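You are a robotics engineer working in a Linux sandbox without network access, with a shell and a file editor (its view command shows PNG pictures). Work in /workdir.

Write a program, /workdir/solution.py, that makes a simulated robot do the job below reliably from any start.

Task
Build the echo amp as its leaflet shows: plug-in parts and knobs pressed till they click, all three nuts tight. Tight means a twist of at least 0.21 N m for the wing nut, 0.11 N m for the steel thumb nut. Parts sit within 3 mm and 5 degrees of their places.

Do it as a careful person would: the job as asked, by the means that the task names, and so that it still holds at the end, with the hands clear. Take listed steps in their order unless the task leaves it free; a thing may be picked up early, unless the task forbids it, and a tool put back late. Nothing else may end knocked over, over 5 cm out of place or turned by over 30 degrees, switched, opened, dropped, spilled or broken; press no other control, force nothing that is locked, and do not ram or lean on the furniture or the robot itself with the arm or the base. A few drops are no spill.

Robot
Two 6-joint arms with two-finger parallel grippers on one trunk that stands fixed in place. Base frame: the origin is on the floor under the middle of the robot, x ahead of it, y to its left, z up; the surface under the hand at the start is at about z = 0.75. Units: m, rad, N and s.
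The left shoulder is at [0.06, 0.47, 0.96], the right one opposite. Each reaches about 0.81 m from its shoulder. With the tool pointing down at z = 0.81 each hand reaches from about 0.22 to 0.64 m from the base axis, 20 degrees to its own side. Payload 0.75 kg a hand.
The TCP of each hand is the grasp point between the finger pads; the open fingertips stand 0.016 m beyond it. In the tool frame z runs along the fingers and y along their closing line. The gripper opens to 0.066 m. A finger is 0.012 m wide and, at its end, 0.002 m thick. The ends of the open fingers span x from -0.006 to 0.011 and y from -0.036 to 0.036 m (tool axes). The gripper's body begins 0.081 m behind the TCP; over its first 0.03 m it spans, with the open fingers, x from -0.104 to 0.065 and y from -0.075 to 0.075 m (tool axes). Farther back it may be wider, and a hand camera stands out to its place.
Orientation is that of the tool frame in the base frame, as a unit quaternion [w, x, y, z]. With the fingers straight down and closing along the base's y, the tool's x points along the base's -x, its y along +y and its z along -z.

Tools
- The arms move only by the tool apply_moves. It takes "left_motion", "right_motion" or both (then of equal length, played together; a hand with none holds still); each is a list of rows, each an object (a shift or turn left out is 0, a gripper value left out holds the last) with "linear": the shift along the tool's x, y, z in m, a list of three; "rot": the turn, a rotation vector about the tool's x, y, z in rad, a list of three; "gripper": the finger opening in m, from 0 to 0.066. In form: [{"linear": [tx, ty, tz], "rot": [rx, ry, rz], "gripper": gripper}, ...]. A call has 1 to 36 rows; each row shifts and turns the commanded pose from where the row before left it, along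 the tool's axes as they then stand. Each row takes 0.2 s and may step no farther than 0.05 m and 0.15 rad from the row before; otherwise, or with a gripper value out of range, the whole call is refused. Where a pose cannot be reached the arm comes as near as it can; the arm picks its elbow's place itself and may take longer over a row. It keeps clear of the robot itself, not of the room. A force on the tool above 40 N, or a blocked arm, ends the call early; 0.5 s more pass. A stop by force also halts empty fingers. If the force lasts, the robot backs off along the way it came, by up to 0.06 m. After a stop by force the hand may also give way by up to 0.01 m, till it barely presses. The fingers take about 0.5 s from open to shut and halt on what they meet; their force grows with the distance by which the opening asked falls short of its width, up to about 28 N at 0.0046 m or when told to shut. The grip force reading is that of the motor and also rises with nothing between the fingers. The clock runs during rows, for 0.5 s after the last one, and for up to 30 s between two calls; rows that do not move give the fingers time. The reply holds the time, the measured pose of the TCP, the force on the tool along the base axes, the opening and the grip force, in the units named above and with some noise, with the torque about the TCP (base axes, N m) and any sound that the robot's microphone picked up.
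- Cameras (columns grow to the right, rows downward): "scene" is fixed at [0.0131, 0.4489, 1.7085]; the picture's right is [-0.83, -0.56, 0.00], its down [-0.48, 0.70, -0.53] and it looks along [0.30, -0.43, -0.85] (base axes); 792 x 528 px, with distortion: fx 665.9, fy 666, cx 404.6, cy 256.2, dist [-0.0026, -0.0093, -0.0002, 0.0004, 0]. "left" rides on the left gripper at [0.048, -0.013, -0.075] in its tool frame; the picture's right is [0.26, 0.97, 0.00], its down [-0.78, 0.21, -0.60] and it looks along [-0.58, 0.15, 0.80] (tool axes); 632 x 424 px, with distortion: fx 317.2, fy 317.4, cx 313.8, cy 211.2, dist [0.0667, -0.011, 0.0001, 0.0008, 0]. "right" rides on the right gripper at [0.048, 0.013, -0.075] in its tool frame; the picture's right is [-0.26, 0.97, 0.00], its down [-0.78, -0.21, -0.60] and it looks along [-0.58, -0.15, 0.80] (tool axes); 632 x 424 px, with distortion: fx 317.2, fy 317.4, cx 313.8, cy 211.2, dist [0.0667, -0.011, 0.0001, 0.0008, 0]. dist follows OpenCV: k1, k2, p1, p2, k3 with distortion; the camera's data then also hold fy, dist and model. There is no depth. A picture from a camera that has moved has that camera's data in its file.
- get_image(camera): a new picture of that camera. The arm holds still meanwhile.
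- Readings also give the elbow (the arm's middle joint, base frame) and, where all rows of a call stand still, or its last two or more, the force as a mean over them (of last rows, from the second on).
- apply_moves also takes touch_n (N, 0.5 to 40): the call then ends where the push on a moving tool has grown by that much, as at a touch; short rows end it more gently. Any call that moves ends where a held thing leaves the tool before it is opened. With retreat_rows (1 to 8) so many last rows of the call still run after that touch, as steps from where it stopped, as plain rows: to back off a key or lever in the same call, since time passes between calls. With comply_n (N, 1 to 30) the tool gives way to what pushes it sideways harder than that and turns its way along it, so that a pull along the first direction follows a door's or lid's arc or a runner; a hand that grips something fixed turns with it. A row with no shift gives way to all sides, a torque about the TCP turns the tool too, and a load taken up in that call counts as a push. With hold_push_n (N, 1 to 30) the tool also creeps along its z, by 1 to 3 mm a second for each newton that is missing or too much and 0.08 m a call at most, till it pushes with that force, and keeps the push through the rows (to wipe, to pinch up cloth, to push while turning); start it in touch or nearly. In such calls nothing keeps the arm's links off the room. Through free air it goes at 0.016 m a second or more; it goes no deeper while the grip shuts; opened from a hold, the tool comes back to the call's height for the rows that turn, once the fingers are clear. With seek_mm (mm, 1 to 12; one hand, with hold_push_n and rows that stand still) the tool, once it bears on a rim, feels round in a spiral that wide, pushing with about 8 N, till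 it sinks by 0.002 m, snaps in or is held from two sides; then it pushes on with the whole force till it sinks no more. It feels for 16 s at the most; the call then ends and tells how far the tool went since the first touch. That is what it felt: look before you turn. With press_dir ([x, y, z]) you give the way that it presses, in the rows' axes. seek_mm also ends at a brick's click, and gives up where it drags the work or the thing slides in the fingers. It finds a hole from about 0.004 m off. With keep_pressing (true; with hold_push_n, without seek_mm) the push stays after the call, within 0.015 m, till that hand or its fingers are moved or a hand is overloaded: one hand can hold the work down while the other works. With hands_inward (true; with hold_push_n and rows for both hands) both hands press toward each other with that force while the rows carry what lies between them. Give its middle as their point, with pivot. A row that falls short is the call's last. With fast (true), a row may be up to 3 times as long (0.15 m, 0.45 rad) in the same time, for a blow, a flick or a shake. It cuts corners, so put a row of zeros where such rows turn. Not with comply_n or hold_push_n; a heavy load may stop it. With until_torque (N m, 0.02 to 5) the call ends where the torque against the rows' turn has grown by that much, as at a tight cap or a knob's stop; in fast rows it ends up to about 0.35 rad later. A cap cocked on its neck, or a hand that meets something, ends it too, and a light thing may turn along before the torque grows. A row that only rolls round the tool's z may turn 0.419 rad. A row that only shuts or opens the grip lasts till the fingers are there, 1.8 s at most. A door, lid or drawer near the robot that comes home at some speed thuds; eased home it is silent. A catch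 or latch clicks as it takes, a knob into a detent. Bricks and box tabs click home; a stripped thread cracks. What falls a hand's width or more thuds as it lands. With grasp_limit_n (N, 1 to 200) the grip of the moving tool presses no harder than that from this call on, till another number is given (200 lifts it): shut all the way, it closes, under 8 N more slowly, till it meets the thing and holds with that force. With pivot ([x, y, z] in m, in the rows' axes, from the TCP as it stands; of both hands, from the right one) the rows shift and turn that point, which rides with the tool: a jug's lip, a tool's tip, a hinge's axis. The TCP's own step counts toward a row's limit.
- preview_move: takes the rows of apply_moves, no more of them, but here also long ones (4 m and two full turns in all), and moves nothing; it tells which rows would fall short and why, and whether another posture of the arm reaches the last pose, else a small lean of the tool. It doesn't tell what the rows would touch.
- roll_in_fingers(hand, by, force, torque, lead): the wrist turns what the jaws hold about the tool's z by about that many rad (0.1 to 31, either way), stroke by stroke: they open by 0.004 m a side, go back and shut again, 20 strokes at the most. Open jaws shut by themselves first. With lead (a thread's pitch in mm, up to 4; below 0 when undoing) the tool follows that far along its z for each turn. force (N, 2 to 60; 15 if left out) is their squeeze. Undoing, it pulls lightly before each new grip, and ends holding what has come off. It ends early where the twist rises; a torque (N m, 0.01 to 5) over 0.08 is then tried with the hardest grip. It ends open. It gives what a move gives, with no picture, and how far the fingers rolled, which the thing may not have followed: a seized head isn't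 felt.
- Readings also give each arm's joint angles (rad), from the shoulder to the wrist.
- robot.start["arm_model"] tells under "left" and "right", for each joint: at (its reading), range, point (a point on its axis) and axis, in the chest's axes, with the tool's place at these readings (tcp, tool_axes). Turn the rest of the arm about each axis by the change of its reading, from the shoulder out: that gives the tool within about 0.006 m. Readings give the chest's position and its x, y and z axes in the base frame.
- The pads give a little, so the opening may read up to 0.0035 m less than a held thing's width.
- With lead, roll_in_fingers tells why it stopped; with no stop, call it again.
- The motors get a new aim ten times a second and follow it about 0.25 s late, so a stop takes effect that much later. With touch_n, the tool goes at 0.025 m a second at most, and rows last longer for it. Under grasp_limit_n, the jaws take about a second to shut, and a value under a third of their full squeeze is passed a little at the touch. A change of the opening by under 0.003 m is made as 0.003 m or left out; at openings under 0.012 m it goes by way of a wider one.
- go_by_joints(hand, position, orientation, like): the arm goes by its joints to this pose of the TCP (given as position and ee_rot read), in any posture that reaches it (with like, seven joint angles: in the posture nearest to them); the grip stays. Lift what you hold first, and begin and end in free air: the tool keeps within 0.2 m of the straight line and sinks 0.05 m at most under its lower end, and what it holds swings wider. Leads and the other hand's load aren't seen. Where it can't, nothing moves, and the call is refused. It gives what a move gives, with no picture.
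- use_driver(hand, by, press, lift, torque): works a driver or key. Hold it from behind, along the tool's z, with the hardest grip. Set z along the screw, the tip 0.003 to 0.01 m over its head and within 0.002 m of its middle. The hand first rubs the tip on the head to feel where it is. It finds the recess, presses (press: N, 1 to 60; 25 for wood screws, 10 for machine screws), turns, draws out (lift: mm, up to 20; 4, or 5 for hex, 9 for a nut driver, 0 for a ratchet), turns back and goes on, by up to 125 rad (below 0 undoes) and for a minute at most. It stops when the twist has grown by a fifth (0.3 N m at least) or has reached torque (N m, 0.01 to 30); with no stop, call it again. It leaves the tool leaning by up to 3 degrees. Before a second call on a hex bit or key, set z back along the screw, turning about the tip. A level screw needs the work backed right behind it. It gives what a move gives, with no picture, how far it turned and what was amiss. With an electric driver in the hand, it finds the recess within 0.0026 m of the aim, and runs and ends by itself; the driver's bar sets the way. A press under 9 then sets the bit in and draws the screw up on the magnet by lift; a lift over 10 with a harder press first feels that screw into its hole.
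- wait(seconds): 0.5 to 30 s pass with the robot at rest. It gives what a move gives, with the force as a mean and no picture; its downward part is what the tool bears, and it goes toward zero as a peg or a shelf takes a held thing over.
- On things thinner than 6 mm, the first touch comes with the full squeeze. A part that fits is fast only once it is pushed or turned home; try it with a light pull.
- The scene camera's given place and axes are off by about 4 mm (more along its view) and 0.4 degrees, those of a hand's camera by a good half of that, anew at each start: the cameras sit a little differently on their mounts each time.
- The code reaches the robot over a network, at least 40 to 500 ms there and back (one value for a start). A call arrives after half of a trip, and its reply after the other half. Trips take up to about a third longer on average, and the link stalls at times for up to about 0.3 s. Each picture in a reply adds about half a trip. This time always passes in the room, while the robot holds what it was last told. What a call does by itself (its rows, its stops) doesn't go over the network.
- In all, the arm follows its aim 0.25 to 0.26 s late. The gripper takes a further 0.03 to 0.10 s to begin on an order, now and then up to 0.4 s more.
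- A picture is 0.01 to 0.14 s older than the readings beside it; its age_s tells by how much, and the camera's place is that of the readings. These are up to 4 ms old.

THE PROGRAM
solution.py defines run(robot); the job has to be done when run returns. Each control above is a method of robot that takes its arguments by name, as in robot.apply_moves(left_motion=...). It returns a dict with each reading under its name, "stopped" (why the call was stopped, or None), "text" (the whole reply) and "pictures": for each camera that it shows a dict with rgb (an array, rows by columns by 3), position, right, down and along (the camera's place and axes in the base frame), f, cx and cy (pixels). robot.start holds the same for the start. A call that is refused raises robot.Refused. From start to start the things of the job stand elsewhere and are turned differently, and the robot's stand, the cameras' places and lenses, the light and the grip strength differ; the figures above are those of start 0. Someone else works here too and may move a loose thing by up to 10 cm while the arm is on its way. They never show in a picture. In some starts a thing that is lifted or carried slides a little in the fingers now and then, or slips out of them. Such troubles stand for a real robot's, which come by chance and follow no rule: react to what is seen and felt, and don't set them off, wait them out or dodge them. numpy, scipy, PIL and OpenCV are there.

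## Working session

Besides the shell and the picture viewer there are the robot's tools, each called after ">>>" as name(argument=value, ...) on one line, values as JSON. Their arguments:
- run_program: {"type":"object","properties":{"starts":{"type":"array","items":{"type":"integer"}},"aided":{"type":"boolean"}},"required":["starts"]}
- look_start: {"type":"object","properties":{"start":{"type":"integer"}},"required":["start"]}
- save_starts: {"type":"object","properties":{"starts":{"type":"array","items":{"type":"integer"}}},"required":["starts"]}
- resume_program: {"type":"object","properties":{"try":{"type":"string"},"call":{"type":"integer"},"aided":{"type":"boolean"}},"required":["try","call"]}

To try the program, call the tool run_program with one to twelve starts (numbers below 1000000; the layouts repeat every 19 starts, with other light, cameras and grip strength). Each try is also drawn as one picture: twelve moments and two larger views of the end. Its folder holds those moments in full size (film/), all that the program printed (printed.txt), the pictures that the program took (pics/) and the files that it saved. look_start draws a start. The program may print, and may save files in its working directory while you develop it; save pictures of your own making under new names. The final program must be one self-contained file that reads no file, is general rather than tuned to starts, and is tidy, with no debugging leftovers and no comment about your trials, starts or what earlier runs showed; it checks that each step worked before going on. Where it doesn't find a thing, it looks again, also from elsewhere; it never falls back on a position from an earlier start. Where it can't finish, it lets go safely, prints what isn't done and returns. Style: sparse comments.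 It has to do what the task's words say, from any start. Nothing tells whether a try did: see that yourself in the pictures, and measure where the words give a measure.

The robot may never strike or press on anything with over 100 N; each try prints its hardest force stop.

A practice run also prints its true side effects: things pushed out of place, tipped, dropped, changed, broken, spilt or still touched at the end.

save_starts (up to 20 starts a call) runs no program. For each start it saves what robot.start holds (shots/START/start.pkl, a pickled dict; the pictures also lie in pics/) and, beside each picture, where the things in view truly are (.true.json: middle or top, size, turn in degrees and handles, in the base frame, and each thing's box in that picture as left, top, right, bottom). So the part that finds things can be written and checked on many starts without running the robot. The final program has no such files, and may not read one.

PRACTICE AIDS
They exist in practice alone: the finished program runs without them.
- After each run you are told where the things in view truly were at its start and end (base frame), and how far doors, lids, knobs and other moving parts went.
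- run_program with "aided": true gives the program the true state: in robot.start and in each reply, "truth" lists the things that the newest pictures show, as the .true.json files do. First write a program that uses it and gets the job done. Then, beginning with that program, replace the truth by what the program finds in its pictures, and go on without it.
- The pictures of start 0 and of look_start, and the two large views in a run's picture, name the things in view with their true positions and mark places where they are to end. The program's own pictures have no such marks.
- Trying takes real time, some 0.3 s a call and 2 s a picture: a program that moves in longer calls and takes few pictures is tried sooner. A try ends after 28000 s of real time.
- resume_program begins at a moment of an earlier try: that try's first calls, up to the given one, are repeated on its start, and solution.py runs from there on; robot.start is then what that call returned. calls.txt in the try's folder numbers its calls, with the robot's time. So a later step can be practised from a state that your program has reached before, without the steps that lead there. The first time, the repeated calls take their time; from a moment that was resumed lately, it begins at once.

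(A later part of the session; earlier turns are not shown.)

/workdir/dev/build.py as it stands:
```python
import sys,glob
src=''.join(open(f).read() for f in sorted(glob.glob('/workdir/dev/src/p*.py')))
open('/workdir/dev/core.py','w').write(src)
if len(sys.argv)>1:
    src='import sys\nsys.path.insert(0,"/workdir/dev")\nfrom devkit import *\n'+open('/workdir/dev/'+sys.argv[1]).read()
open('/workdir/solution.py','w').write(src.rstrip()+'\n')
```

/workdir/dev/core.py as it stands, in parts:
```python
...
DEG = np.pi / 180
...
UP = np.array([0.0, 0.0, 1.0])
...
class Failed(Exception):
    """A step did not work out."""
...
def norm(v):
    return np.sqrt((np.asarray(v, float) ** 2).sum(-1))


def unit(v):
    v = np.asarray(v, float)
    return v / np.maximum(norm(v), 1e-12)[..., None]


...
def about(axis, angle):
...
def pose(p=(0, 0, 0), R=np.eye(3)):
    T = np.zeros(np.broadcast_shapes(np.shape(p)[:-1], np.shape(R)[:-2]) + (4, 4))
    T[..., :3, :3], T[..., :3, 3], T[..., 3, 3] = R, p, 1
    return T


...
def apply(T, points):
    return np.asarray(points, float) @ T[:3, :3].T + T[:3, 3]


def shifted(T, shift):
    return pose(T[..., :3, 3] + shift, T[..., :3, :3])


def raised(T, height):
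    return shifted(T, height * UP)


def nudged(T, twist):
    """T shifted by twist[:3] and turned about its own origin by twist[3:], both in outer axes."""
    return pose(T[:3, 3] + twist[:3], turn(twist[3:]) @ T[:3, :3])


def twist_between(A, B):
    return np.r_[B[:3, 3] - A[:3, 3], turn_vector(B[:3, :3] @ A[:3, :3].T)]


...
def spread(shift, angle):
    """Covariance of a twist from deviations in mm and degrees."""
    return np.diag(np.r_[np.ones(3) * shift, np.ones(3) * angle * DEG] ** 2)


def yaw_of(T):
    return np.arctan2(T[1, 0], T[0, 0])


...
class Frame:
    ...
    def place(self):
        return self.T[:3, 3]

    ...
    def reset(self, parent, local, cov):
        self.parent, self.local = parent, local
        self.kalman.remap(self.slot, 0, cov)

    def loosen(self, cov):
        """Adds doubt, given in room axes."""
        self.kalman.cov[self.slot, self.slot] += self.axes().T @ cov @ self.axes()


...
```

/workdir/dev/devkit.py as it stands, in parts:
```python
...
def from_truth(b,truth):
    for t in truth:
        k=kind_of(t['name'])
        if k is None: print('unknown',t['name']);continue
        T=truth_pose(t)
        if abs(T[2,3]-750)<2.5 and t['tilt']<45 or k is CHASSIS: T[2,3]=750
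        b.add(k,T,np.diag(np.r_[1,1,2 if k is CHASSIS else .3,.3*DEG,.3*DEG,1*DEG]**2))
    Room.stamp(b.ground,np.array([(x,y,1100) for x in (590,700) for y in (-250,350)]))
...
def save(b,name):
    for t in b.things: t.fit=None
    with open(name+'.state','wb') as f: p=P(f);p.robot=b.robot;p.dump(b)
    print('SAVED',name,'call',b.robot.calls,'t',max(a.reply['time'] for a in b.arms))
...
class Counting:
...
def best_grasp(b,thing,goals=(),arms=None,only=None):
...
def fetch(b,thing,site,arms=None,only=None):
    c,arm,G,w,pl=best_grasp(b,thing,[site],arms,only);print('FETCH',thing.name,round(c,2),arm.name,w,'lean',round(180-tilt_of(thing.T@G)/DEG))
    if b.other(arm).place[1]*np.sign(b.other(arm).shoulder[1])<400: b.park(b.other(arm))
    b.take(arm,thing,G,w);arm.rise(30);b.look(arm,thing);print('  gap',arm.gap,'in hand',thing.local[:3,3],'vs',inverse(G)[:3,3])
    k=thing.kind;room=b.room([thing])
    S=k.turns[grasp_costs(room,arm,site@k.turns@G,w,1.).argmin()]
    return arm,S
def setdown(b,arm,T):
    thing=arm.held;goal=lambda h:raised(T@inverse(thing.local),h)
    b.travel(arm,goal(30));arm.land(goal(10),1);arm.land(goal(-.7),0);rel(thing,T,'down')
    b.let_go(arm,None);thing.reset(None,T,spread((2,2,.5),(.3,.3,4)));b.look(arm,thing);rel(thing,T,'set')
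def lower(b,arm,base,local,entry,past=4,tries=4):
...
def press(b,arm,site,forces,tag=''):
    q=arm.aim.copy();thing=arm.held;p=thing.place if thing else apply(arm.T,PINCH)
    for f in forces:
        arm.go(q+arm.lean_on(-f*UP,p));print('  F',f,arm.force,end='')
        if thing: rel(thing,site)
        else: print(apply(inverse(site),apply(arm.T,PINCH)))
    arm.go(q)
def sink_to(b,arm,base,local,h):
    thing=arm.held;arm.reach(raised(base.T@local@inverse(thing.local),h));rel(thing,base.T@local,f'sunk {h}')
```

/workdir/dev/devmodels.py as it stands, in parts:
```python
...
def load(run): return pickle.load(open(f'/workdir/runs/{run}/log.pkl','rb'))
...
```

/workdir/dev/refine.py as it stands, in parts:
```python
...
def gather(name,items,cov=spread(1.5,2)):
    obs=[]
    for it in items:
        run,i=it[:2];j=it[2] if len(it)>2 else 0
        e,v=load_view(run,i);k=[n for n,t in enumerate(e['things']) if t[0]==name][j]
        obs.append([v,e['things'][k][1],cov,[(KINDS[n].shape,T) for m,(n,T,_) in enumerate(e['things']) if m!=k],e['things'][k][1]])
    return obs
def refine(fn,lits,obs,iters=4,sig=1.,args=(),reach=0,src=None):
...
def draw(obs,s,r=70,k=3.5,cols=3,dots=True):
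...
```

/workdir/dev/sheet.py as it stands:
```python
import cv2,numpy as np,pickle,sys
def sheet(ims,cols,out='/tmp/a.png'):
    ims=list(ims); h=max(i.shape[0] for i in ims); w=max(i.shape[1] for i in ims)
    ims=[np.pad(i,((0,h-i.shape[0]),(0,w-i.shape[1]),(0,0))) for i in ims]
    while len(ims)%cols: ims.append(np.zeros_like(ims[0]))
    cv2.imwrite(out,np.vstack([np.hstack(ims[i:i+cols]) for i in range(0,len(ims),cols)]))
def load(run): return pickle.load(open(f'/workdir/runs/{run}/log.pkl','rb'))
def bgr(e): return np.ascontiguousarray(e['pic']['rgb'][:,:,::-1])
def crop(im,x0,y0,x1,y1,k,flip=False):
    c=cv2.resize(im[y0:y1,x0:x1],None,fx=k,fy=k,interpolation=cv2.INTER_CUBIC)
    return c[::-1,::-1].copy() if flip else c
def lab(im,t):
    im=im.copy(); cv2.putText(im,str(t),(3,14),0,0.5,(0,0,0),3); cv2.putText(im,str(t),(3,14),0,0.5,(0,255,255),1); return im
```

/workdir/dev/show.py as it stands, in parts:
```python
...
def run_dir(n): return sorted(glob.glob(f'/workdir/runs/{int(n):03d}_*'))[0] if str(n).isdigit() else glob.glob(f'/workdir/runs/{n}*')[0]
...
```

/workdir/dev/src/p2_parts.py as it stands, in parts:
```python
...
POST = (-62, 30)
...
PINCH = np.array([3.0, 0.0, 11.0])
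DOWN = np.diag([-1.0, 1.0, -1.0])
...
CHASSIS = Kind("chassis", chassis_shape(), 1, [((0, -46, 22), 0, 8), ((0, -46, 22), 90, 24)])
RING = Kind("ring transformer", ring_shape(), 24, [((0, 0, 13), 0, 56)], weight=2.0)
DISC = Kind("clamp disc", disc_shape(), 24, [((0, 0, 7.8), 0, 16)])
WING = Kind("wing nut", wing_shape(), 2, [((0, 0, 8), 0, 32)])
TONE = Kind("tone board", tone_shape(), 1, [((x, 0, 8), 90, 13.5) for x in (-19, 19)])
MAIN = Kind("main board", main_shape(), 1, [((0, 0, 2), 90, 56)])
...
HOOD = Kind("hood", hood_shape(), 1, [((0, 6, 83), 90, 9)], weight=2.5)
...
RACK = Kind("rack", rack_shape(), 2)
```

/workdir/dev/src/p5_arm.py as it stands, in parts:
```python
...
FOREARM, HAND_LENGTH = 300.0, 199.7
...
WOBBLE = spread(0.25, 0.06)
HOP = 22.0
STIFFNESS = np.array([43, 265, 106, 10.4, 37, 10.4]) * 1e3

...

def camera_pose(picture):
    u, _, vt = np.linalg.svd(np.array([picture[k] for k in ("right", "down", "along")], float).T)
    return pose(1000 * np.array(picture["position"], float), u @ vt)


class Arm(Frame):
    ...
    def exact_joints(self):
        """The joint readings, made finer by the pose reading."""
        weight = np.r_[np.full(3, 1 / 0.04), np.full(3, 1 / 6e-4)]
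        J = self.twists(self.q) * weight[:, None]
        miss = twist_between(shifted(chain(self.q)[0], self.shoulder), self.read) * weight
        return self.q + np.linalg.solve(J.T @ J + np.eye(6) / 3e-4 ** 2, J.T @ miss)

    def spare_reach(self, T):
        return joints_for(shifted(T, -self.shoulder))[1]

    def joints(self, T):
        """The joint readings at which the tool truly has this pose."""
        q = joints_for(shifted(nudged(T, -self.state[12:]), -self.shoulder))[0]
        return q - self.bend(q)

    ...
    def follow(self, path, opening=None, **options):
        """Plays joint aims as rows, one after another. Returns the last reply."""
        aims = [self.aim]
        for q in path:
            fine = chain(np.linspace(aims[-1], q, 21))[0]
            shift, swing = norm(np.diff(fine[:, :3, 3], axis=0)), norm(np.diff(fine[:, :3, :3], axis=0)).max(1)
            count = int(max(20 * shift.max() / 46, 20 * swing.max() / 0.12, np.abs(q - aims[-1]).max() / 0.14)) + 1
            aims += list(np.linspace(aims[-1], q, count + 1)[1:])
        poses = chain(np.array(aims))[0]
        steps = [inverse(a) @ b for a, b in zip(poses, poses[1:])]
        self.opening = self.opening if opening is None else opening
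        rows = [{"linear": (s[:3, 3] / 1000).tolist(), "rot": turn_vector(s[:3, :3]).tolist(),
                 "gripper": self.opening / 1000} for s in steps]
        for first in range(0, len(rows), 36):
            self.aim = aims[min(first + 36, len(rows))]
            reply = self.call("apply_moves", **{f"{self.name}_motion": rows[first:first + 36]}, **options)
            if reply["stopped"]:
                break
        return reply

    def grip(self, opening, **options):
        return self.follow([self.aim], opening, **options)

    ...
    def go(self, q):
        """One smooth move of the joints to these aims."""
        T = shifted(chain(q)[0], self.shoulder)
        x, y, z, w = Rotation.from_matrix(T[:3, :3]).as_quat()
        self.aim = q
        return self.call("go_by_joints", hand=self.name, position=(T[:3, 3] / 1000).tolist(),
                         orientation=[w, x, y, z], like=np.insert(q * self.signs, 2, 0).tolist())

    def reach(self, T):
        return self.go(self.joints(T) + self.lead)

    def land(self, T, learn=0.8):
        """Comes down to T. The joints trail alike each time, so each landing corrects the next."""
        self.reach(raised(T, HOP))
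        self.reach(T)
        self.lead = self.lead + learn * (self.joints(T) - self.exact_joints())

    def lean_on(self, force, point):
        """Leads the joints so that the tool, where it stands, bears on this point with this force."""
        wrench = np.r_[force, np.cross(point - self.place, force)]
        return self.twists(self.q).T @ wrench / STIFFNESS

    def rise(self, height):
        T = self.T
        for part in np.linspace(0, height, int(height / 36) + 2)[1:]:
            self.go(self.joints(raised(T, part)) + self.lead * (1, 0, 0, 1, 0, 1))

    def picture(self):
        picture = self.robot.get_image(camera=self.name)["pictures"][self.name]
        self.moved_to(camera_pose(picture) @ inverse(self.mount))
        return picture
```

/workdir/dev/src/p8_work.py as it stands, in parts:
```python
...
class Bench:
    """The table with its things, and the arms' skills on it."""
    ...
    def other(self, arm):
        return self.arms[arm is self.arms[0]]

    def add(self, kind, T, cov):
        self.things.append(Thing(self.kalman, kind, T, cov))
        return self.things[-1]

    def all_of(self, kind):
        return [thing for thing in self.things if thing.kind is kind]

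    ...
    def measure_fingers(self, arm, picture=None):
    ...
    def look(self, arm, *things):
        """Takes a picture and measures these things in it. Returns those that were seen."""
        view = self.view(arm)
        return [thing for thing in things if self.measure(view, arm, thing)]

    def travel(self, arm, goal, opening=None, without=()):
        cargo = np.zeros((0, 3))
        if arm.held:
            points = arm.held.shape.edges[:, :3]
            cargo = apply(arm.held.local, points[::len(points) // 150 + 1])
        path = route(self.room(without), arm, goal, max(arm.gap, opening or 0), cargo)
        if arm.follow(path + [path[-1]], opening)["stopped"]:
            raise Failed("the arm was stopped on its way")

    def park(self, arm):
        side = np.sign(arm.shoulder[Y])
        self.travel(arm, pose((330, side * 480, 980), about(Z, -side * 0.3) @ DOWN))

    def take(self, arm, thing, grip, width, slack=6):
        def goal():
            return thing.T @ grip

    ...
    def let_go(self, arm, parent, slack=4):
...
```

```bash
cd /workdir; python3 - <<'E'
p='dev/src/p8_work.py';s=open(p).read()
s=s.rstrip('\n')+'''

    def drag(self, arm, goal):
        """Pulls what the hand grips along the table till the tool is at the goal."""
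        lead = np.zeros(6)
        for _ in range(20):
            way = twist_between(arm.T, goal)
            if norm(way[:2]) < 5:
                break
            q = arm.joints(nudged(arm.T, way * min(1, 20 / norm(way[:2]))))
            arm.go(q + lead)
            lead = np.clip(lead + 0.6 * (q - arm.exact_joints()), -0.1, 0.1)
        arm.go(arm.exact_joints())


'''
open(p,'w').write(s)
E
cat > dev/e6.py <<'E'
def run(robot):
    robot=Counting(robot);b=Bench(robot);L,R=b.arms
    from_truth(b,json.load(open('/workdir/shots/0/pics/000_scene.true.json'))['things'])
    b.add(RACK,pose((297,-250,750),about(Z,-18*DEG)),spread((3,3,.3),(.3,.3,2)))
    for a in b.arms: b.measure_fingers(a,robot.start['pictures'][a.name])
    ch=b.all_of(CHASSIS)[0];big=lambda:[t for k in(CHASSIS,HOOD,MAIN,TONE,DISC) for t in b.all_of(k)]
    b.park(R)
    for a,views in((L,[((330,40,930),-30,30),((400,120,900),-90,20),((330,200,900),20,15)]),(R,[((330,-80,930),30,20),((400,-160,900),90,20),((360,-250,900),-20,15)])):
        for (p,yaw,g) in views:
            b.travel(a,pose(p,about(Z,yaw*DEG)@DOWN),g)
            b.look(a,*big());b.measure_fingers(a)
        if a is L: b.park(L)
    print(ch.place)
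    T=pose((290,230,750));arm,S=fetch(b,one(b,DISC),T,[L]);setdown(b,arm,T@S);b.park(L)
    shift=np.array([-112,15,0])
    c,arm,G,w,_=best_grasp(b,ch,[shifted(ch.T,shift)],[R])
    b.take(arm,ch,G,w);goal=shifted(arm.T,shift);n=robot.calls;b.drag(arm,goal);st(arm,goal,robot.calls-n)
    b.let_go(arm,None,8)
    T=ch.T;ch.reset(None,pose((T[0,3],T[1,3],750),about(Z,yaw_of(T))),np.diag(np.r_[2,2,1.5,.1*DEG,.1*DEG,2*DEG]**2));b.look(arm,ch);print(ch.place)
    save(b,'dragged')
    for k,z,entry,past in((RING,7,42,8),(DISC,33,16,4)):
        t=one(b,k);local=pose((*POST,z))
        arm,S=fetch(b,t,ch.T@local);lower(b,arm,ch,local@S,entry,past);sink_to(b,arm,ch,local@S,-1);press(b,arm,ch.T@local,[3])
        b.let_go(arm,ch);t.loosen(spread(1,1));b.look(arm,ch,t);rel(t,ch.T@local@S,'left')
        save(b,k.name.split()[-1])
    t=one(b,WING);local=pose((*POST,41.7))
    arm,S=fetch(b,t,ch.T@local);lower(b,arm,ch,local@S,7.3,3,2)
    save(b,'wing_on')
E
python3 dev/build.py e6.py
```

```text
(no output)
```

>>> run_program(starts=[0])

```text
start 0: the program ran to its end; ended at 175 s after 136 calls; force stops 1, the hardest at 45 N; side effects: am wing is still touched; am wing does not stay where it was left; picture: runs/017_start0/film.png
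truly, at the start (base frame, m): amplifier chassis middle [0.466, -0.03, 0.786], turned -88.0 degrees; ring transformer middle [0.346, 0.15, 0.763], turned -51.0 degrees; clamp disc middle [0.307, -0.032, 0.754], turned -39.0 degrees; main board middle [0.513, -0.228, 0.764], turned -90.0 degrees; tone board middle [0.512, -0.314, 0.772], turned 0.0 degrees; amplifier hood middle [0.488, 0.214, 0.795], turned 89.0 degrees; wing nut middle [0.394, 0.392, 0.757], turned -120.0 degrees; capacitor middle [0.454, -0.504, 0.758], turned 93.0 degrees; capacitor middle [0.373, -0.202, 0.758], turned 28.0 degrees; heat sink middle [0.578, -0.266, 0.757], turned -21.0 degrees; relay middle [0.313, -0.348, 0.758], turned 6.0 degrees; blue player module middle [0.311, -0.207, 0.769], turned -108.0 degrees; red radio module middle [0.297, -0.25, 0.769], turned -108.0 degrees; flat fuse middle [0.597, -0.384, 0.753], turned 28.0 degrees; steel thumb nut middle [0.325, -0.513, 0.755], turned -107.0 degrees; steel thumb nut middle [0.387, -0.346, 0.755], turned -18.0 degrees
truly, at the end (base frame, m): amplifier chassis middle [0.351, 0.041, 0.786], turned -66.0 degrees; ring transformer middle [0.29, 0.277, 0.763], turned -9.0 degrees; clamp disc middle [0.381, 0.05, 0.761], turned -73.0 degrees; main board middle [0.513, -0.228, 0.764], turned -90.0 degrees; tone board middle [0.512, -0.314, 0.772], turned 0.0 degrees; amplifier hood middle [0.488, 0.214, 0.795], turned 89.0 degrees; wing nut middle [0.381, 0.046, 0.803], turned -89.0 degrees; capacitor middle [0.454, -0.504, 0.758], turned 93.0 degrees; capacitor middle [0.373, -0.202, 0.758], turned 28.0 degrees; heat sink middle [0.578, -0.266, 0.757], turned -21.0 degrees; relay middle [0.313, -0.348, 0.758], turned 6.0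 degrees; blue player module middle [0.311, -0.207, 0.769], turned -108.0 degrees; red radio module middle [0.297, -0.25, 0.769], turned -108.0 degrees; flat fuse middle [0.597, -0.384, 0.753], turned 28.0 degrees; steel thumb nut middle [0.325, -0.513, 0.755], turned -107.0 degrees; steel thumb nut middle [0.387, -0.346, 0.755], turned -18.0 degrees
[ 0.4 -0.6  0.1] 0.2 | ring transformer ok 0.80/86 d=[0.1 0.  0.2] 0.3
  v17 l | chassis ok 0.87/433 d=[0.2 0.1 0.4] 0.1 | ring transformer ok 0.83/90 d=[0. 0. 0.] 0.1
  v18 l | chassis ok 0.90/506 d=[0.2 0.2 0.4] 0.1 | ring transformer ok 0.81/88 d=[0. 0. 0.] 0.1
  over rel [-1.63  1.22 43.83] rot [0.3 0.1 0.3]
  down rel [-0.58 -0.42 34.52] rot [-0.2 -0.  -0.1]
  sunk -1 rel [0.53 0.48 4.39] rot [-0.1 -0.3 -0. ]
  F 3 [-3.7  4.9 11.6]   rel [0.68 0.61 3.8 ] rot [-0.  -0.4 -0. ]
  v19 l | chassis ok 0.91/526 d=[ 0.   0.3 -0.1] 0.1 | ring transformer ok 0.88/95 d=[-0.3  2.  -0.6] 2.7
  left rel [-1.03  0.3   3.17] rot [ 2.5  0.5 -0.1]
SAVED transformer call 90 t 124.3
FETCH clamp disc 0.0 left 16 lean 0
  v20 l | clamp disc NO 0.37/51 d=[ 0.  0. -0.] 0.0
  v21 l | clamp disc NO 0.44/55 d=[ 0.  0. -0.] 0.0
    #96 go_by_joints t=132.1 stop=stopped (left hand): the held thing left the tool; the commanded pose is now the measured one ['stopped (left hand): the held thing left the tool; the commanded pose is now the measured one']
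  v22 l | clamp disc ok 0.86/94 d=[ 0.2 -2.9  0.3] 0.9
  gap 14.9 in hand [ 0.55  0.18 18.24] vs [ 3.   0.  18.8]
  v23 l | chassis NO 0.13/69 d=[-0. -0. -0.] 0.0 | clamp disc ok 0.78/84 d=[0.1 0.  0.2] 0.1
  v24 l | chassis NO 0.14/58 d=[ 0. -0.  0.] 0.0 | clamp disc ok 0.85/93 d=[-0. -0.  0.] 0.0
  v25 l | chassis NO 0.15/61 d=[-0. -0. -0.] 0.0 | clamp disc ok 0.84/92 d=[-0. -0.  0.] 0.1
  over rel [-0.98  0.78 18.52] rot [-0.  -0.3  0.1]
  down rel [-0.05  0.36 11.7 ] rot [-0.3 -0.2  0. ]
  sunk -1 rel [-0.47  0.46 -1.2 ] rot [-0.2 -0.2  0. ]
  F 3 [ 1.6 -2.   3.9]   rel [-3.14 -1.44 -6.83] rot [-0.6  0.3  0.2]
  v26 l | chassis NO 0.14/58 d=[-0. -0. -0.] 0.0 | clamp disc NO 0.00/0 d=[-0.  0. -0.] 0.0
  left rel [-3.97 -0.45 -7.03] rot [-0.4  0.5  0. ]
SAVED disc call 116 t 151.2
FETCH wing nut 0.0 left 32 lean 0
  v27 l | wing nut ok 0.95/123 d=[ 1.3 -1.6  0. ] 0.5
  v28 l | wing nut ok 0.95/129 d=[-0.   0.  -0.1] 0.1
  v29 l | wing nut ok 0.92/126 d=[ 0.9 -0.1  0.8] 1.3
  gap 31.0 in hand [ 1.75  0.3  17.77] vs [ 3.  0. 19.]
  v30 l | chassis NO 0.10/25 d=[0. 0. 0.] 0.0 | wing nut ok 0.93/128 d=[ 0.  -0.  -0.1] 0.4
  v31 l | chassis NO 0.06/11 d=[-0. -0. -0.] 0.0 | wing nut ok 0.91/122 d=[ 0. -0. -0.] 0.2
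  v32 l | chassis NO 0.07/13 d=[ 0.  0. -0.] 0.0 | wing nut ok 0.88/118 d=[-0. -0. -0.] 0.1
  over rel [ 0.62  0.1  10.48] rot [-0.1 -0.1 -0.1]
  down rel [ 0.25 -0.18  4.06] rot [-0.1 -0.1 -0.1]
SAVED wing_on call 136 t 174.7
```

```bash
cd /workdir; head -42 runs/017_start0/printed.txt | cut -c1-230; sed -n 86,100p runs/017_start0/calls.txt
```

```text
  v0 l | chassis ok 0.83/288 d=[ 0.9  2.2 -1.9] 0.8 | hood ok 1.00/73 d=[ 1.1 -0.4 -0.5] 0.3 | main board NO 0.00/0 d=[ 0. -0. -0.] 0.0 | tone board NO 0.00/0 d=[ 0. -0. -0.] 0.0 | clamp disc ok 0.99/119 d=[ 1.  -0.9 -1.5] 0.3
  v1 l | chassis ok 0.93/414 d=[0.5 0.  1.4] 0.4 | hood ok 0.83/115 d=[-1.1  0.   1.9] 0.2 | main board ok 0.75/193 d=[-0.3 -0.6  1.5] 0.4 | tone board ok 0.90/139 d=[ 0.3  0.2 -0.1] 0.6 | clamp disc NO 0.00/0 d=[0. 0. 0.] 0.0
  v2 l | chassis ok 0.95/123 d=[0.6 0.7 0.2] 0.1 | hood ok 0.98/53 d=[-0.  -0.2 -0.3] 0.1
  v3 r | chassis ok 0.79/218 d=[-3.6  1.7 -5.5] 0.8 | hood NO 0.00/0 d=[ 0.  0. -0.] 0.0 | main board NO 0.39/172 d=[0. 0. 0.] 0.0 | tone board ok 0.97/365 d=[-1.8 -0.5 -6.4] 1.5 | clamp disc ok 1.00/107 d=[-0.4  0.4  1.1] 0.2
  v4 r | chassis ok 0.92/451 d=[0.  0.8 0.7] 0.3 | hood ok 0.95/54 d=[0.  0.  0.1] 0.1 | main board ok 0.91/427 d=[-0.   0.7  0.4] 0.2 | clamp disc NO 0.00/0 d=[-0.  0.  0.] 0.0
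  v5 r | chassis ok 0.98/167 d=[ 0.7 -0.   0.6] 0.1 | main board NO 0.00/0 d=[0. 0. 0.] 0.0 | tone board ok 0.92/313 d=[-0.   0.1 -0.2] 0.0
[465.95 -29.88 749.78]
FETCH clamp disc 0.01 left 16 lean 0
  v6 l | clamp disc ok 0.98/129 d=[ 1.4  1.7 -1.1] 0.2
  v7 l | clamp disc ok 0.93/111 d=[ 0.3  0.2 -0.1] 0.2
  v8 l | clamp disc ok 0.97/109 d=[ 0.3 -0.5  1. ] 1.2
  gap 14.6 in hand [ 3.11  0.21 17.79] vs [ 3.   0.  18.8]
    #36 go_by_joints t=58.7 stop=stopped (left hand): the force on the tool passed its limit at 45 N (the readings are from after the stop); the commanded pose is now the measured one ['stopped (left hand): the force on the tool p
  down rel [ 2.1  -3.39 11.01] rot [-0.8 -0.8  0.4]
  v9 l | clamp disc ok 0.96/129 d=[ 4.   1.3 -0.2] 0.4
  set rel [ 3.62  1.43 -0.17] rot [ 0.  -0.2  0.3]
  v10 r | chassis ok 0.94/420 d=[-0.6 -0.4 -0.4] 0.1
  v11 r | chassis ok 0.97/417 d=[-0.2 -0.2  0.1] 0.1
  10 t=87.3 p=[307.  -22.3 779. ] gap=23.9 gf=28.3 F=[-0.4 -1.1  7.4] tq=[-0.25, 0.24, 0.02] lag=[ 0.  0. -1.  0.  1.  0.] err=[-0.2 -2.1 -2.9] [-0.4 -0.   0.2]
  v12 r | chassis ok 0.94/352 d=[ 0.7 -0.   0. ] 0.6
[353.54 -17.35 749.93]
SAVED dragged call 61 t 89.7
FETCH ring transformer 0.0 left 56 lean 0
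  v13 l | ring transformer ok 0.71/70 d=[ 0.2 -1.   1.7] 0.1
  v14 l | ring transformer ok 0.60/62 d=[0.  0.3 0.5] 0.0
  v15 l | ring transformer ok 0.81/88 d=[0.7 0.4 2.1] 2.6
  gap 55.5 in hand [ 4.5   0.11 21.66] vs [ 3.  0. 24.]
  v16 l | chassis ok 0.88/347 d=[ 0.4 -0.6  0.1] 0.2 | ring transformer ok 0.80/86 d=[0.1 0.  0.2] 0.3
  v17 l | chassis ok 0.87/433 d=[0.2 0.1 0.4] 0.1 | ring transformer ok 0.83/90 d=[0. 0. 0.] 0.1
  v18 l | chassis ok 0.90/506 d=[0.2 0.2 0.4] 0.1 | ring transformer ok 0.81/88 d=[0. 0. 0.] 0.1
  over rel [-1.63  1.22 43.83] rot [0.3 0.1 0.3]
  down rel [-0.58 -0.42 34.52] rot [-0.2 -0.  -0.1]
  sunk -1 rel [0.53 0.48 4.39] rot [-0.1 -0.3 -0. ]
  F 3 [-3.7  4.9 11.6]   rel [0.68 0.61 3.8 ] rot [-0.  -0.4 -0. ]
  v19 l | chassis ok 0.91/526 d=[ 0.   0.3 -0.1] 0.1 | ring transformer ok 0.88/95 d=[-0.3  2.  -0.6] 2.7
  left rel [-1.03  0.3   3.17] rot [ 2.5  0.5 -0.1]
SAVED transformer call 90 t 124.3
FETCH clamp disc 0.0 left 16 lean 0
  v20 l | clamp disc NO 0.37/51 d=[ 0.  0. -0.] 0.0
  v21 l | clamp disc NO 0.44/55 d=[ 0.  0. -0.] 0.0
    #96 go_by_joints t=132.1 stop=stopped (left hand): the held thing left the tool; the commanded pose is now the measured one ['stopped (left hand): the held thing left the tool; the commanded pose is now the measured one']
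  v22 l | clamp disc ok 0.86/94 d=[ 0.2 -2.9  0.3] 0.9
86 121.0 s go_by_joints
87 121.9 s go_by_joints
88 123.4 s apply_moves
89 124.3 s go_by_joints
90 124.5 s get_image
91 129.2 s apply_moves
92 129.3 s get_image
93 130.3 s go_by_joints
94 131.2 s go_by_joints
95 131.4 s get_image
96 132.1 s go_by_joints
97 133.0 s go_by_joints
98 134.1 s apply_moves
99 135.0 s go_by_joints
100 135.2 s get_image
```

View /workdir/runs/017_start0/film.png

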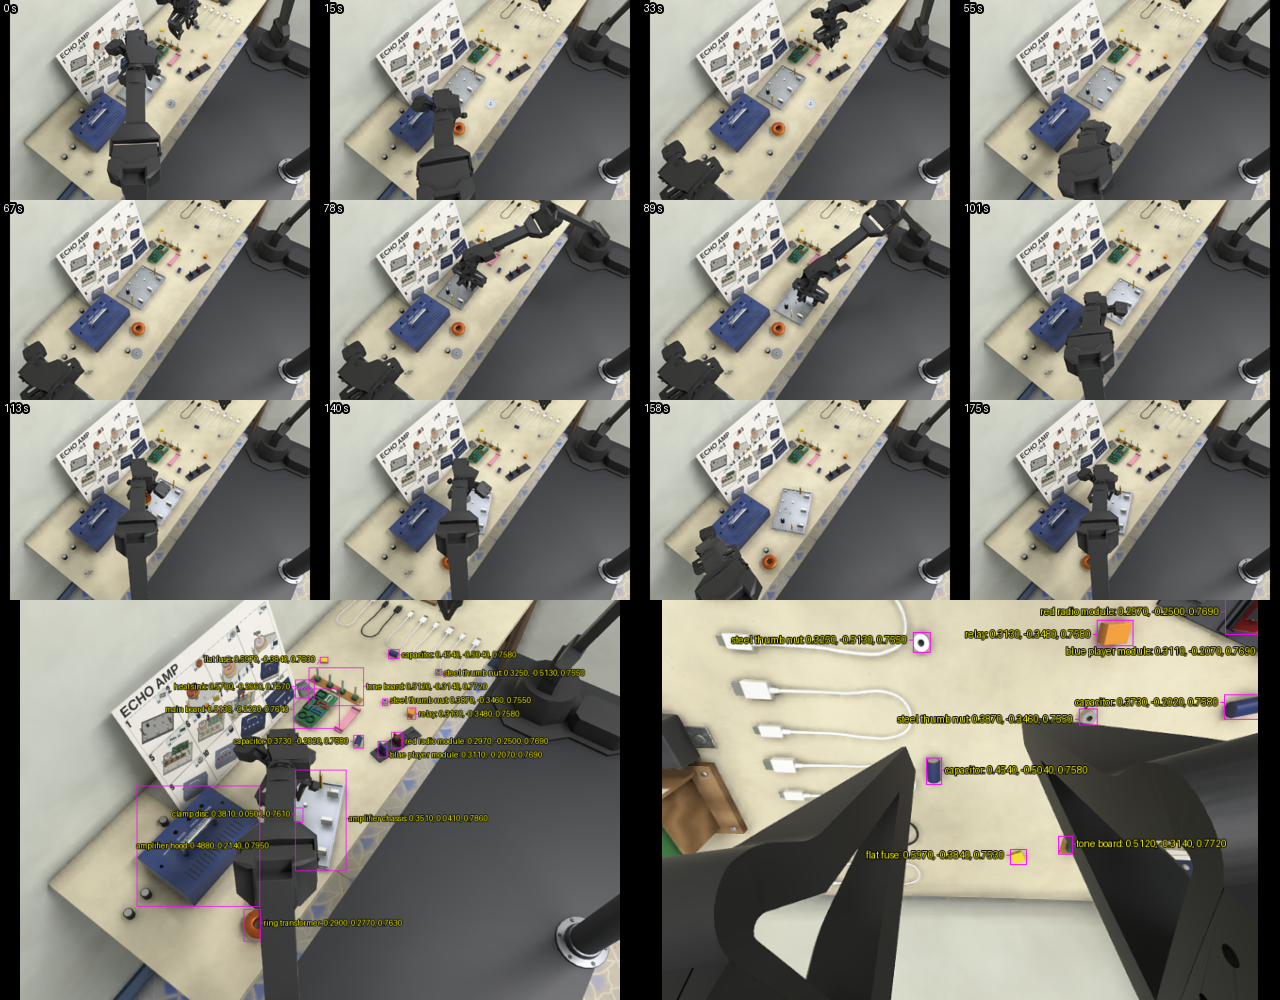

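```bash
cd /workdir; cat > dev/jl.py <<'E'
import sys;sys.path.insert(0,'/workdir/dev')
from show import *
def jlog(run):
    out=[];f=open(run_dir(run)+'/joints.log','rb')
    while 1:
        try: out.append(pickle.load(f))
        except EOFError: return out
if __name__=='__main__':
    t0,t1=map(float,sys.argv[2:4])
    for e in jlog(sys.argv[1]):
        if t0<=e['t']<=t1: print(e['t'],e['hand'][0],e['control'][:5],e['T'][:3,3].round(1),'lag',((e['aim']-e['q'])*1e3).round(0),'F',e['F'],'gap',round(e['gap'],1),(e['stop'] or '')[20:60])
E
python3 dev/jl.py 17 54 61; python3 dev/jl.py 17 118 134; python3 dev/show.py 17 f 19 20 21
```

```text
54.8 l apply [289.2 230.7 797.3] lag [ -3.  -7.  10.  -3. -11.  -3.] F [ 2.1 -1.6  3.6] gap 14.6 
55.6 l go_by [288.1 231.7 796.3] lag [ -3. -20.   4.  -2.  -6.  -1.] F [ 4.9 -4.8 -3.3] gap 14.6 
56.6 l go_by [289.8 229.8 782.8] lag [ -2.   7.   3.  -3. -13.   2.] F [-0.3  1.5 14.5] gap 14.9 
57.5 l go_by [286.9 229.5 782.3] lag [  0. -12.  -1.  -2.  14.  -0.] F [ 4.8 -4.9 -0.5] gap 14.6 
58.7 l go_by [289.1 227.1 778.8] lag [0. 0. 0. 0. 0. 0.] F [-1.5  0.9  2.9] gap 14.6  the force on the tool passed its limit 
59.8 l apply [288.7 227.2 778.9] lag [-0.  0.  1.  2. -3. -2.] F [-2.6  0.9 -0.1] gap 22.6 
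60.8 l go_by [283.2 231.9 803.7] lag [ -2. -23. -14.   4.  10.  -7.] F [ 0.  0. -6.] gap 22.6 
118.3 l go_by [375.3  49.4 822.7] lag [ -2. -27. -17.  -3.   5.   3.] F [-4.9  5.4 -5.7] gap 55.5 
119.2 l go_by [378.   46.4 813.3] lag [ -3. -10.  -4.  -3.  -6.   2.] F [ 0.8 -1.4  0.3] gap 55.5 
120.1 l go_by [378.9  45.4 783.2] lag [ -3.  -3.  -1.  -4. -12.   3.] F [0.6 0.8 8.7] gap 55.5 
121.0 l go_by [379.   45.3 782.6] lag [-3.  3.  4. -2. -7.  3.] F [-3.7  4.9 11.6] gap 55.5 
121.9 l go_by [378.9  45.2 782.6] lag [-2. -3. -3. -4. -7.  3.] F [-5.9  9.2  8. ] gap 55.5 
123.4 l apply [378.8  45.2 781.6] lag [-2. -3. -5. -4. -4.  3.] F [ 5.8 -6.   0.1] gap 63.5 
124.3 l go_by [371.1  49.8 792.7] lag [  4. -38. -15.  -3.  11.   1.] F [ 1.1 -2.4 -7.5] gap 63.5 
129.2 l apply [291.3 229.3 806.9] lag [ 3. -8. -4.  1.  4. -2.] F [ 1.  -1.   1.2] gap 52.1 
130.3 l go_by [292.5 227.4 806. ] lag [ 1. -6. -4. -2. -5. -0.] F [-0.7 -0.9  2.3] gap 52.1 
131.2 l go_by [294.2 224.1 786.9] lag [ 2. -0.  2.  2. -6. -3.] F [ 2.  -0.6  2.7] gap 27.6 
132.1 l go_by [293.9 224.4 785.9] lag [0. 0. 0. 0. 0. 0.] F [ 1.1 -2.1  1.2] gap 27.6  the held thing left the tool; the comma
133.0 l go_by [293.3 228.1 768. ] lag [ 5. -0.  1. -3. -3.  5.] F [ 1.2 -2.6  7.9] gap 27.6 
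```

View /tmp/a.png

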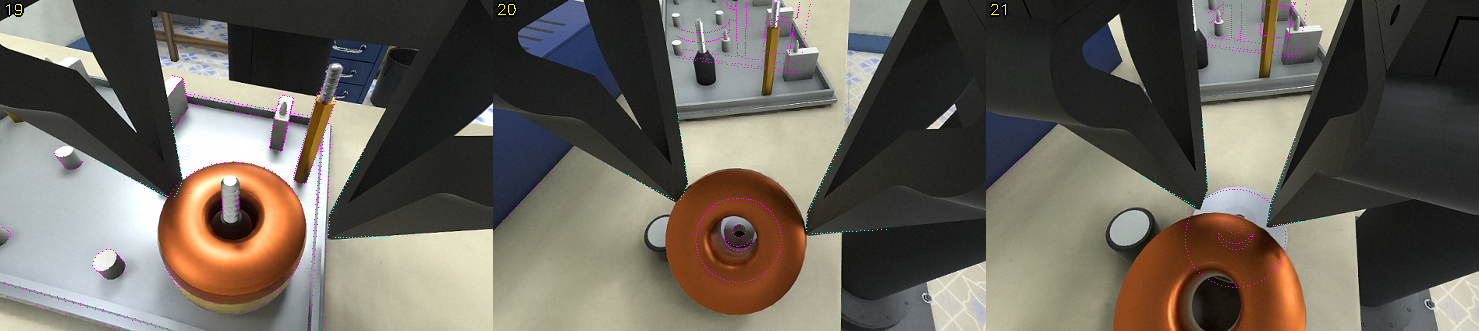

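```bash
cd /workdir; cat > /tmp/t.py <<'E'
import sys;sys.path.insert(0,'/workdir/dev')
from jl import *
for run,h in((16,'right'),(17,'left'),(17,'right'),(12,'left')):
  E=[e for e in jlog(run) if e['hand']==h]
  for c in('go_by','apply'):
    D=[(b['q']-a['q'],b['aim']-b['q'],b['aim']-a['aim']) for a,b in zip(E,E[1:]) if b['control'][:5]==c and not b['stop']]
    if not D: continue
    D=np.array(D)*1e3;print(run,h,c,len(D))
    for j in range(6):
        s=''
        for lo,hi in((-1e4,-40),(-40,-6),(-2,2),(6,40),(40,1e4)):
            m=(D[:,0,j]>lo)&(D[:,0,j]<hi);s+=f' | {m.sum():3d} {np.median(D[m,1,j]):6.1f} {D[m,1,j].std():4.1f}' if m.sum() else ' | '+' '*15
        print(j,s)
E
python3 /tmp/t.py
```

```text
16 right go_by 252
0  |                 |  64   -2.2  1.3 |  84    1.1  1.5 |  65    2.7  1.3 |                
1  |                 |  22  -31.8  1.8 |  93  -29.1 11.7 |  82   -5.1  1.7 |                
2  |                 |  52  -16.3  3.5 |  35  -11.8  7.7 | 116    1.2  2.8 |   1   -0.1  0.0
3  |  33   -5.1  2.6 |  51   -6.1  2.6 |  67   -0.1  2.5 |  50    5.5  2.5 |  35    5.4  2.2
4  | 114   -4.2  3.3 |  33   -6.3  2.8 |                 |  45    3.2  3.5 |  59    3.7  3.5
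5  |  37   -3.1  3.0 |  61   -2.8  3.1 |  33    1.0  3.1 |  62    4.7  3.5 |  31    4.3  2.8
16 right apply 41
0  |  13    1.6  4.1 |   7   -1.2  1.7 |   4    0.8  1.9 |   5    0.2  2.4 |  11   -0.0  3.1
1  |  16  -31.5  4.4 |   3  -34.0  4.6 |   1   -4.6  0.0 |   2   -0.5  1.9 |  16   -3.4  5.1
2  |  20  -21.0  7.7 |   2  -26.9  0.0 |   1   -6.7  0.0 |   3    6.3 10.5 |  15    2.1  6.8
3  |   2   -2.1  0.9 |   4   -3.7  1.6 |  17    0.7  2.2 |   3    2.7  0.9 |   4    1.4  0.9
4  |   5   -2.1  3.8 |   6   -2.9  5.0 |   1    1.3  0.0 |   7    5.7  2.8 |  22    5.7  5.0
5  |  14   -2.2  3.9 |   4    0.1  2.7 |   2   -5.9  1.4 |   6    0.5  3.5 |  12    5.2  3.3
17 left go_by 51
0  |                 |   2   -1.4  1.8 |  47    0.6  2.3 |                 |                
1  |   3  -25.9  1.7 |   5  -37.9  3.2 |  16  -23.7 11.8 |  17   -6.3  4.4 |   6   -2.6  1.4
2  |                 |   1  -12.9  0.0 |  18   -7.1  5.0 |  19    0.0  2.7 |                
3  |                 |   4   -3.1  1.2 |  34   -1.2  3.8 |   3    0.0  2.6 |                
4  |  17   -5.9  3.0 |  11   -4.8  2.7 |   4   -4.0  8.4 |   8    4.3  2.2 |   8    5.8  2.8
5  |                 |   5   -1.2  2.6 |  33    0.2  3.5 |   2    3.2  0.6 |                
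17 left apply 19
0  |   5    0.5  3.2 |                 |   7   -0.0  2.6 |   1    0.7  0.0 |   6    2.7  3.6
1  |   6   -9.7  2.8 |   1  -24.3  0.0 |   7   -5.2  3.9 |                 |   5   -7.4  6.9
2  |   6    4.3 13.9 |                 |   7    0.3  4.1 |                 |   6    7.0  7.6
3  |                 |   6    0.6  6.3 |   6   -1.3  2.1 |   4   -0.5  1.0 |   1    0.6  0.0
4  |   6   -9.4  6.3 |                 |   4   -3.0  2.3 |   1   -8.7  0.0 |   5   -4.5 11.5
5  |   6   -2.6  5.2 |                 |   6    1.8  2.6 |   1   -2.9  0.0 |   6    2.6  5.9
17 right go_by 15
0  |                 |                 |   6   -1.7  1.0 |   7   55.3 11.4 |   1   48.0  0.0
1  |                 |  10  -10.6  7.4 |   2  -11.6 11.7 |   2   -5.2  0.0 |                
2  |                 |                 |   3  -11.3  6.2 |   6    7.6  8.4 |   5   14.6  2.2
3  |                 |                 |   9    1.2  5.6 |   2   22.9  1.0 |                
4  |   3    1.4  5.8 |   9    3.8  3.3 |   1    1.3  0.0 |   1    2.7  0.0 |   1    6.7  0.0
5  |                 |   1    7.2  0.0 |   4   -1.0  1.2 |   7   -7.2  7.4 |                
17 right apply 8
0  |   4   -0.9  1.9 |                 |   2   -0.8  1.1 |                 |   2   -1.8  0.1
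1  |   3  -15.7  7.1 |                 |   2   -8.9  8.9 |                 |   2   -2.4  4.7
2  |   2   -0.7  4.1 |                 |   2   -1.0  1.0 |                 |   4    1.2  7.6
3  |                 |   2    0.6  0.2 |   2    0.5  0.5 |   3   -2.8  8.0 |                
4  |   2    0.3  1.0 |                 |   1   -0.9  0.0 |   1    0.1  0.0 |   3    0.6  6.6
5  |   3   -0.7  1.6 |                 |   2    0.6  0.5 |                 |   3   -0.2  2.7
12 left apply 67
0  |   2    1.0  0.8 |   8    0.6 11.6 |  28    3.3 10.1 |   5    5.4  6.1 |   4    2.1  2.9
1  |   7  -26.5 14.7 |   9  -34.8  8.2 |  20   -6.7 16.2 |  12    6.1 10.4 |   8    3.9  7.6
2  |   4   19.0  6.3 |  16    6.4 14.4 |  15   14.8 10.4 |  14   12.1  9.6 |   6   17.1 10.8
3  |                 |  12   -2.0  7.1 |  19    2.3 11.6 |  14    1.9  9.4 |                
4  |  11   -8.3  6.5 |  14   -7.3  6.0 |  13  -11.1  7.6 |  10   -2.6  4.5 |   8   -3.6  9.6
5  |   4   -6.5  1.1 |  13   -5.8  8.7 |  21    1.0  3.9 |   6    0.5 11.4 |   2   -9.7 10.9
```

```bash
cd /workdir; python3 - <<'E'
p='dev/src/p5_arm.py';s=open(p).read()
s=s.replace('''HOP = 22.0
''','''HOP = 12.0
SWAY = 0.012
# A joint trails its aim by the sag, and by the friction band against its motion.
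SAG = np.array([0, -18, -8, 0, 0, 0]) * 1e-3
BAND = np.array([2.5, 14, 9, 5, 5, 4]) * 1e-3
''')
s=s.replace('''def camera_pose(''','''def trail(motion):
    return SAG + BAND * np.tanh(motion / 0.006)


def camera_pose(''')
a=s.index('    def reach(');b=s.index('    def lean_on(')
s=s[:a]+'''    def reach(self, T):
        q = self.joints(T)
        return self.go(q + self.lead + trail(q - self.exact_joints()))

    def land(self, T, learn=0.8):
        """Comes down to T from a hop in which all joints move. They trail alike each time, so it learns."""
        q = self.joints(T)
        sway = SWAY * np.array([1, 0, 0, -norm((T[:3, 3] - self.shoulder)[:2]) / HAND_LENGTH, 0, 2.5])
        up = self.joints(raised(T, HOP)) + sway
        self.go(up + self.lead + trail(up - q))
        self.top = self.place[Z] - T[Z, 3]
        self.go(q + self.lead + trail(q - up))
        self.lead = self.lead + learn * (q - self.exact_joints())

'''+s[b:]
a=s.index('    def rise(');b=s.index('    def picture(')
s=s[:a]+'''    def rise(self, height):
        start, short = self.T, 0.0
        for _ in range(int(height / 40) + 4):
            if self.place[Z] > start[Z, 3] + height - 3:
                return
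            part = min(height, self.place[Z] - start[Z, 3] + 40)
            self.reach(raised(start, part + short))
            short = np.clip(short + start[Z, 3] + part - self.place[Z], 0, 15)

'''+s[b:]
s=s.replace('''        aims = [self.aim]
        for q in path:
''','''        aims = [self.aim]
        for q in path:
''')
open(p,'w').write(s)
p='dev/src/p8_work.py';s=open(p).read()
s=s.replace('''        if arm.follow(path + [path[-1]], opening)["stopped"]:
            raise Failed("the arm was stopped on its way")
''','''        motions = np.diff([arm.exact_joints()] + path, axis=0)
        path = [q + trail(motion) for q, motion in zip(path, motions) if np.abs(motion).max() > 0.004]
        if path and arm.follow(path + [path[-1]])["stopped"]:
            raise Failed("the arm was stopped on its way")
        if opening is not None:
            arm.grip(opening)
        arm.lead = np.zeros(6)
''')
open(p,'w').write(s)
E
cat > dev/e5.py <<'E'
def run(robot):
    robot=Counting(robot);b=Bench(robot);L,R=b.arms
    rng=np.random.default_rng(1);out={};tops={}
    for a,s in((R,1),(L,-1)):
      b.park(b.other(a))
      for i in range(6):
        r=rng.uniform(350,585);an=rng.uniform(.5,.95);T=pose((60+r*np.cos(an),s*(-470+r*np.sin(an)),rng.uniform(865,880)),about(Z,rng.uniform(-1.5,1.5))@DOWN@about(Y,rng.uniform(-.2,.2)))
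        if a.spare_reach(raised(T,45))<10: continue
        rad=unit((T[:3,3]-a.shoulder)*(1,1,0));B=np.array([rad,np.cross(UP,rad),UP])
        for hop,sway in ((5,.012),(12,.012),(12,0),(12,.025)):
            core.HOP,core.SWAY=hop,sway
            a.follow([a.joints(shifted(T,(-30,rng.normal()*40,70)))]);b.travel(a,raised(T,45));E=[]
            for k,h in enumerate((12,4,4,-1)):
                G=shifted(T,(*(rng.normal(size=2)*.7),h));a.land(G,(1,.7,.5,.5)[k]);E.append(np.r_[B@(apply(a.T,PINCH)-apply(G,PINCH)),twist_between(G,a.T)[3:]/DEG,a.top])
            out.setdefault((hop,sway),[]).append(E)
        print(r.__round__(),(a.lead*1e3).round(0),end=' ');z=a.place.copy();n=robot.calls;a.rise(30);print(B@(a.place-z),robot.calls-n)
    for s,E in out.items(): print(s,len(E));print(np.sqrt((np.array(E)**2).mean(0)))
E
python3 dev/build.py e5.py
```

```text
(no output)
```

>>> run_program(starts=[0])

```text
start 0: the program ran to its end; ended at 465 s after 454 calls; force stops 0; side effects: none; picture: runs/018_start0/film.png
truly, at the start (base frame, m): amplifier chassis middle [0.466, -0.03, 0.786], turned -88.0 degrees; ring transformer middle [0.346, 0.15, 0.763], turned -51.0 degrees; clamp disc middle [0.307, -0.032, 0.754], turned -39.0 degrees; main board middle [0.513, -0.228, 0.764], turned -90.0 degrees; tone board middle [0.512, -0.314, 0.772], turned 0.0 degrees; amplifier hood middle [0.488, 0.214, 0.795], turned 89.0 degrees; wing nut middle [0.394, 0.392, 0.757], turned -120.0 degrees; capacitor middle [0.454, -0.504, 0.758], turned 93.0 degrees; capacitor middle [0.373, -0.202, 0.758], turned 28.0 degrees; heat sink middle [0.578, -0.266, 0.757], turned -21.0 degrees; relay middle [0.313, -0.348, 0.758], turned 6.0 degrees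; blue player module middle [0.311, -0.207, 0.769], turned -108.0 degrees; red radio module middle [0.297, -0.25, 0.769], turned -108.0 degrees; flat fuse middle [0.597, -0.384, 0.753], turned 28.0 degrees; steel thumb nut middle [0.325, -0.513, 0.755], turned -107.0 degrees; steel thumb nut middle [0.387, -0.346, 0.755], turned -18.0 degrees
truly, at the end (base frame, m): amplifier chassis middle [0.466, -0.03, 0.786], turned -88.0 degrees; ring transformer middle [0.346, 0.15, 0.763], turned -51.0 degrees; clamp disc middle [0.307, -0.032, 0.754], turned -39.0 degrees; main board middle [0.513, -0.228, 0.764], turned -90.0 degrees; tone board middle [0.512, -0.314, 0.772], turned 0.0 degrees; amplifier hood middle [0.488, 0.214, 0.795], turned 89.0 degrees; wing nut middle [0.394, 0.392, 0.757], turned -120.0 degrees; capacitor middle [0.454, -0.504, 0.758], turned 93.0 degrees; capacitor middle [0.373, -0.202, 0.758], turned 28.0 degrees; heat sink middle [0.578, -0.266, 0.757], turned -21.0 degrees; relay middle [0.313, -0.348, 0.758], turned 6.0 degrees; blue player module middle [0.311, -0.207, 0.769], turned -108.0 degrees; red radio module middle [0.297, -0.25, 0.769], turned -108.0 degrees; flat fuse middle [0.597, -0.384, 0.753], turned 28.0 degrees; steel thumb nut middle [0.325, -0.513, 0.755], turned -107.0 degrees; steel thumb nut middle [0.387, -0.346, 0.755], turned -18.0 degrees
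470 [ 2. -0. -1. -1.  1.  2.] [ 0.58  0.56 30.1 ] 1
489 [ 1. -1.  1.  0. -0. -0.] [-0.34  0.73 29.6 ] 1
400 [-1.  1.  1.  3.  1. -1.] [-0.47  0.26 31.4 ] 1
455 [ 1. -1.  2. -3. -1.  1.] [-0.01 -0.5  29.9 ] 1
571 [ 2.  0. -2.  1.  2.  5.] [-0.91  0.25 29.  ] 2
409 [ 0. -2.  3. -0. -1. -0.] [-0.49 -0.64 30.8 ] 1
493 [ 0. -2. -0.  1. -1. -4.] [ 0.93 -0.62 31.2 ] 1
365 [-0.  2. -1.  1.  2. -2.] [ 0.78  0.05 32.5 ] 1
417 [-2. -1. -0.  3.  1. -3.] [ 0.5  -0.81 32.1 ] 1
450 [ 1. -1.  0. -1. -0.  1.] [ 0.58  0.01 30.7 ] 1
453 [-1. -1. -0.  2.  0. -3.] [ 0.41  0.6  31.3 ] 1
(5, 0.012) 11
[[ 0.77  0.48  1.34  0.19  0.23  0.15 19.43]
 [ 0.33  0.44  0.94  0.18  0.19  0.22  8.91]
 [ 0.27  0.41  0.6   0.18  0.17  0.16  3.69]
 [ 0.32  0.42  0.57  0.19  0.12  0.14  6.01]]
(12, 0.012) 11
[[ 0.42  0.59  0.57  0.15  0.19  0.12 26.57]
 [ 0.39  0.33  1.58  0.2   0.22  0.17 12.73]
 [ 0.37  0.43  0.77  0.12  0.21  0.22 13.  ]
 [ 0.41  0.33  1.28  0.15  0.12  0.09 12.69]]
(12, 0) 11
[[ 0.47  0.9   0.65  0.16  0.12  0.19 26.9 ]
 [ 0.44  0.46  0.59  0.17  0.2   0.14 13.5 ]
 [ 0.32  1.23  0.83  0.13  0.14  0.18 12.71]
 [ 0.33  0.88  0.37  0.1   0.13  0.2  12.81]]
(12, 0.025) 11
[[ 0.33  0.66  0.38  0.09  0.19  0.12 27.67]
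 [ 0.33  0.37  0.48  0.17  0.21  0.23 13.01]
 [ 0.29  0.48  0.4   0.19  0.11  0.14 12.82]
 [ 0.32  0.38  0.38  0.12  0.15  0.18 12.77]]
```

```bash
cd /workdir; sed -i 's/^SWAY = 0.012/SWAY = 0.02/; s/def land(self, T, learn=0.8)/def land(self, T, learn=0.5)/; /self.top = /d' dev/src/p5_arm.py; python3 dev/build.py; cat > /tmp/t.py <<'E'
import sys;sys.path.insert(0,'/workdir/dev')
from refine import *
o=gather('ring transformer',[(17,13),(17,14),(17,19),(17,0),(17,2)],spread((1.5,1.5,.2),.2))
for x,z in zip(o,(750,750,757,750,750)): x[1]=x[4]=pose((*x[1][:2,3],z))
s=refine('ring_shape','6 14 26.3 23.4',o,6,2,reach=6)
draw(o[:3],s,110,2.2)
E
python3 /tmp/t.py
```

```text
ring_shape share [0.78 0.75 0.76 0.88 0.79]
6->11.56? 14->18.01? 26.3->27.13 23.4->24.25
```

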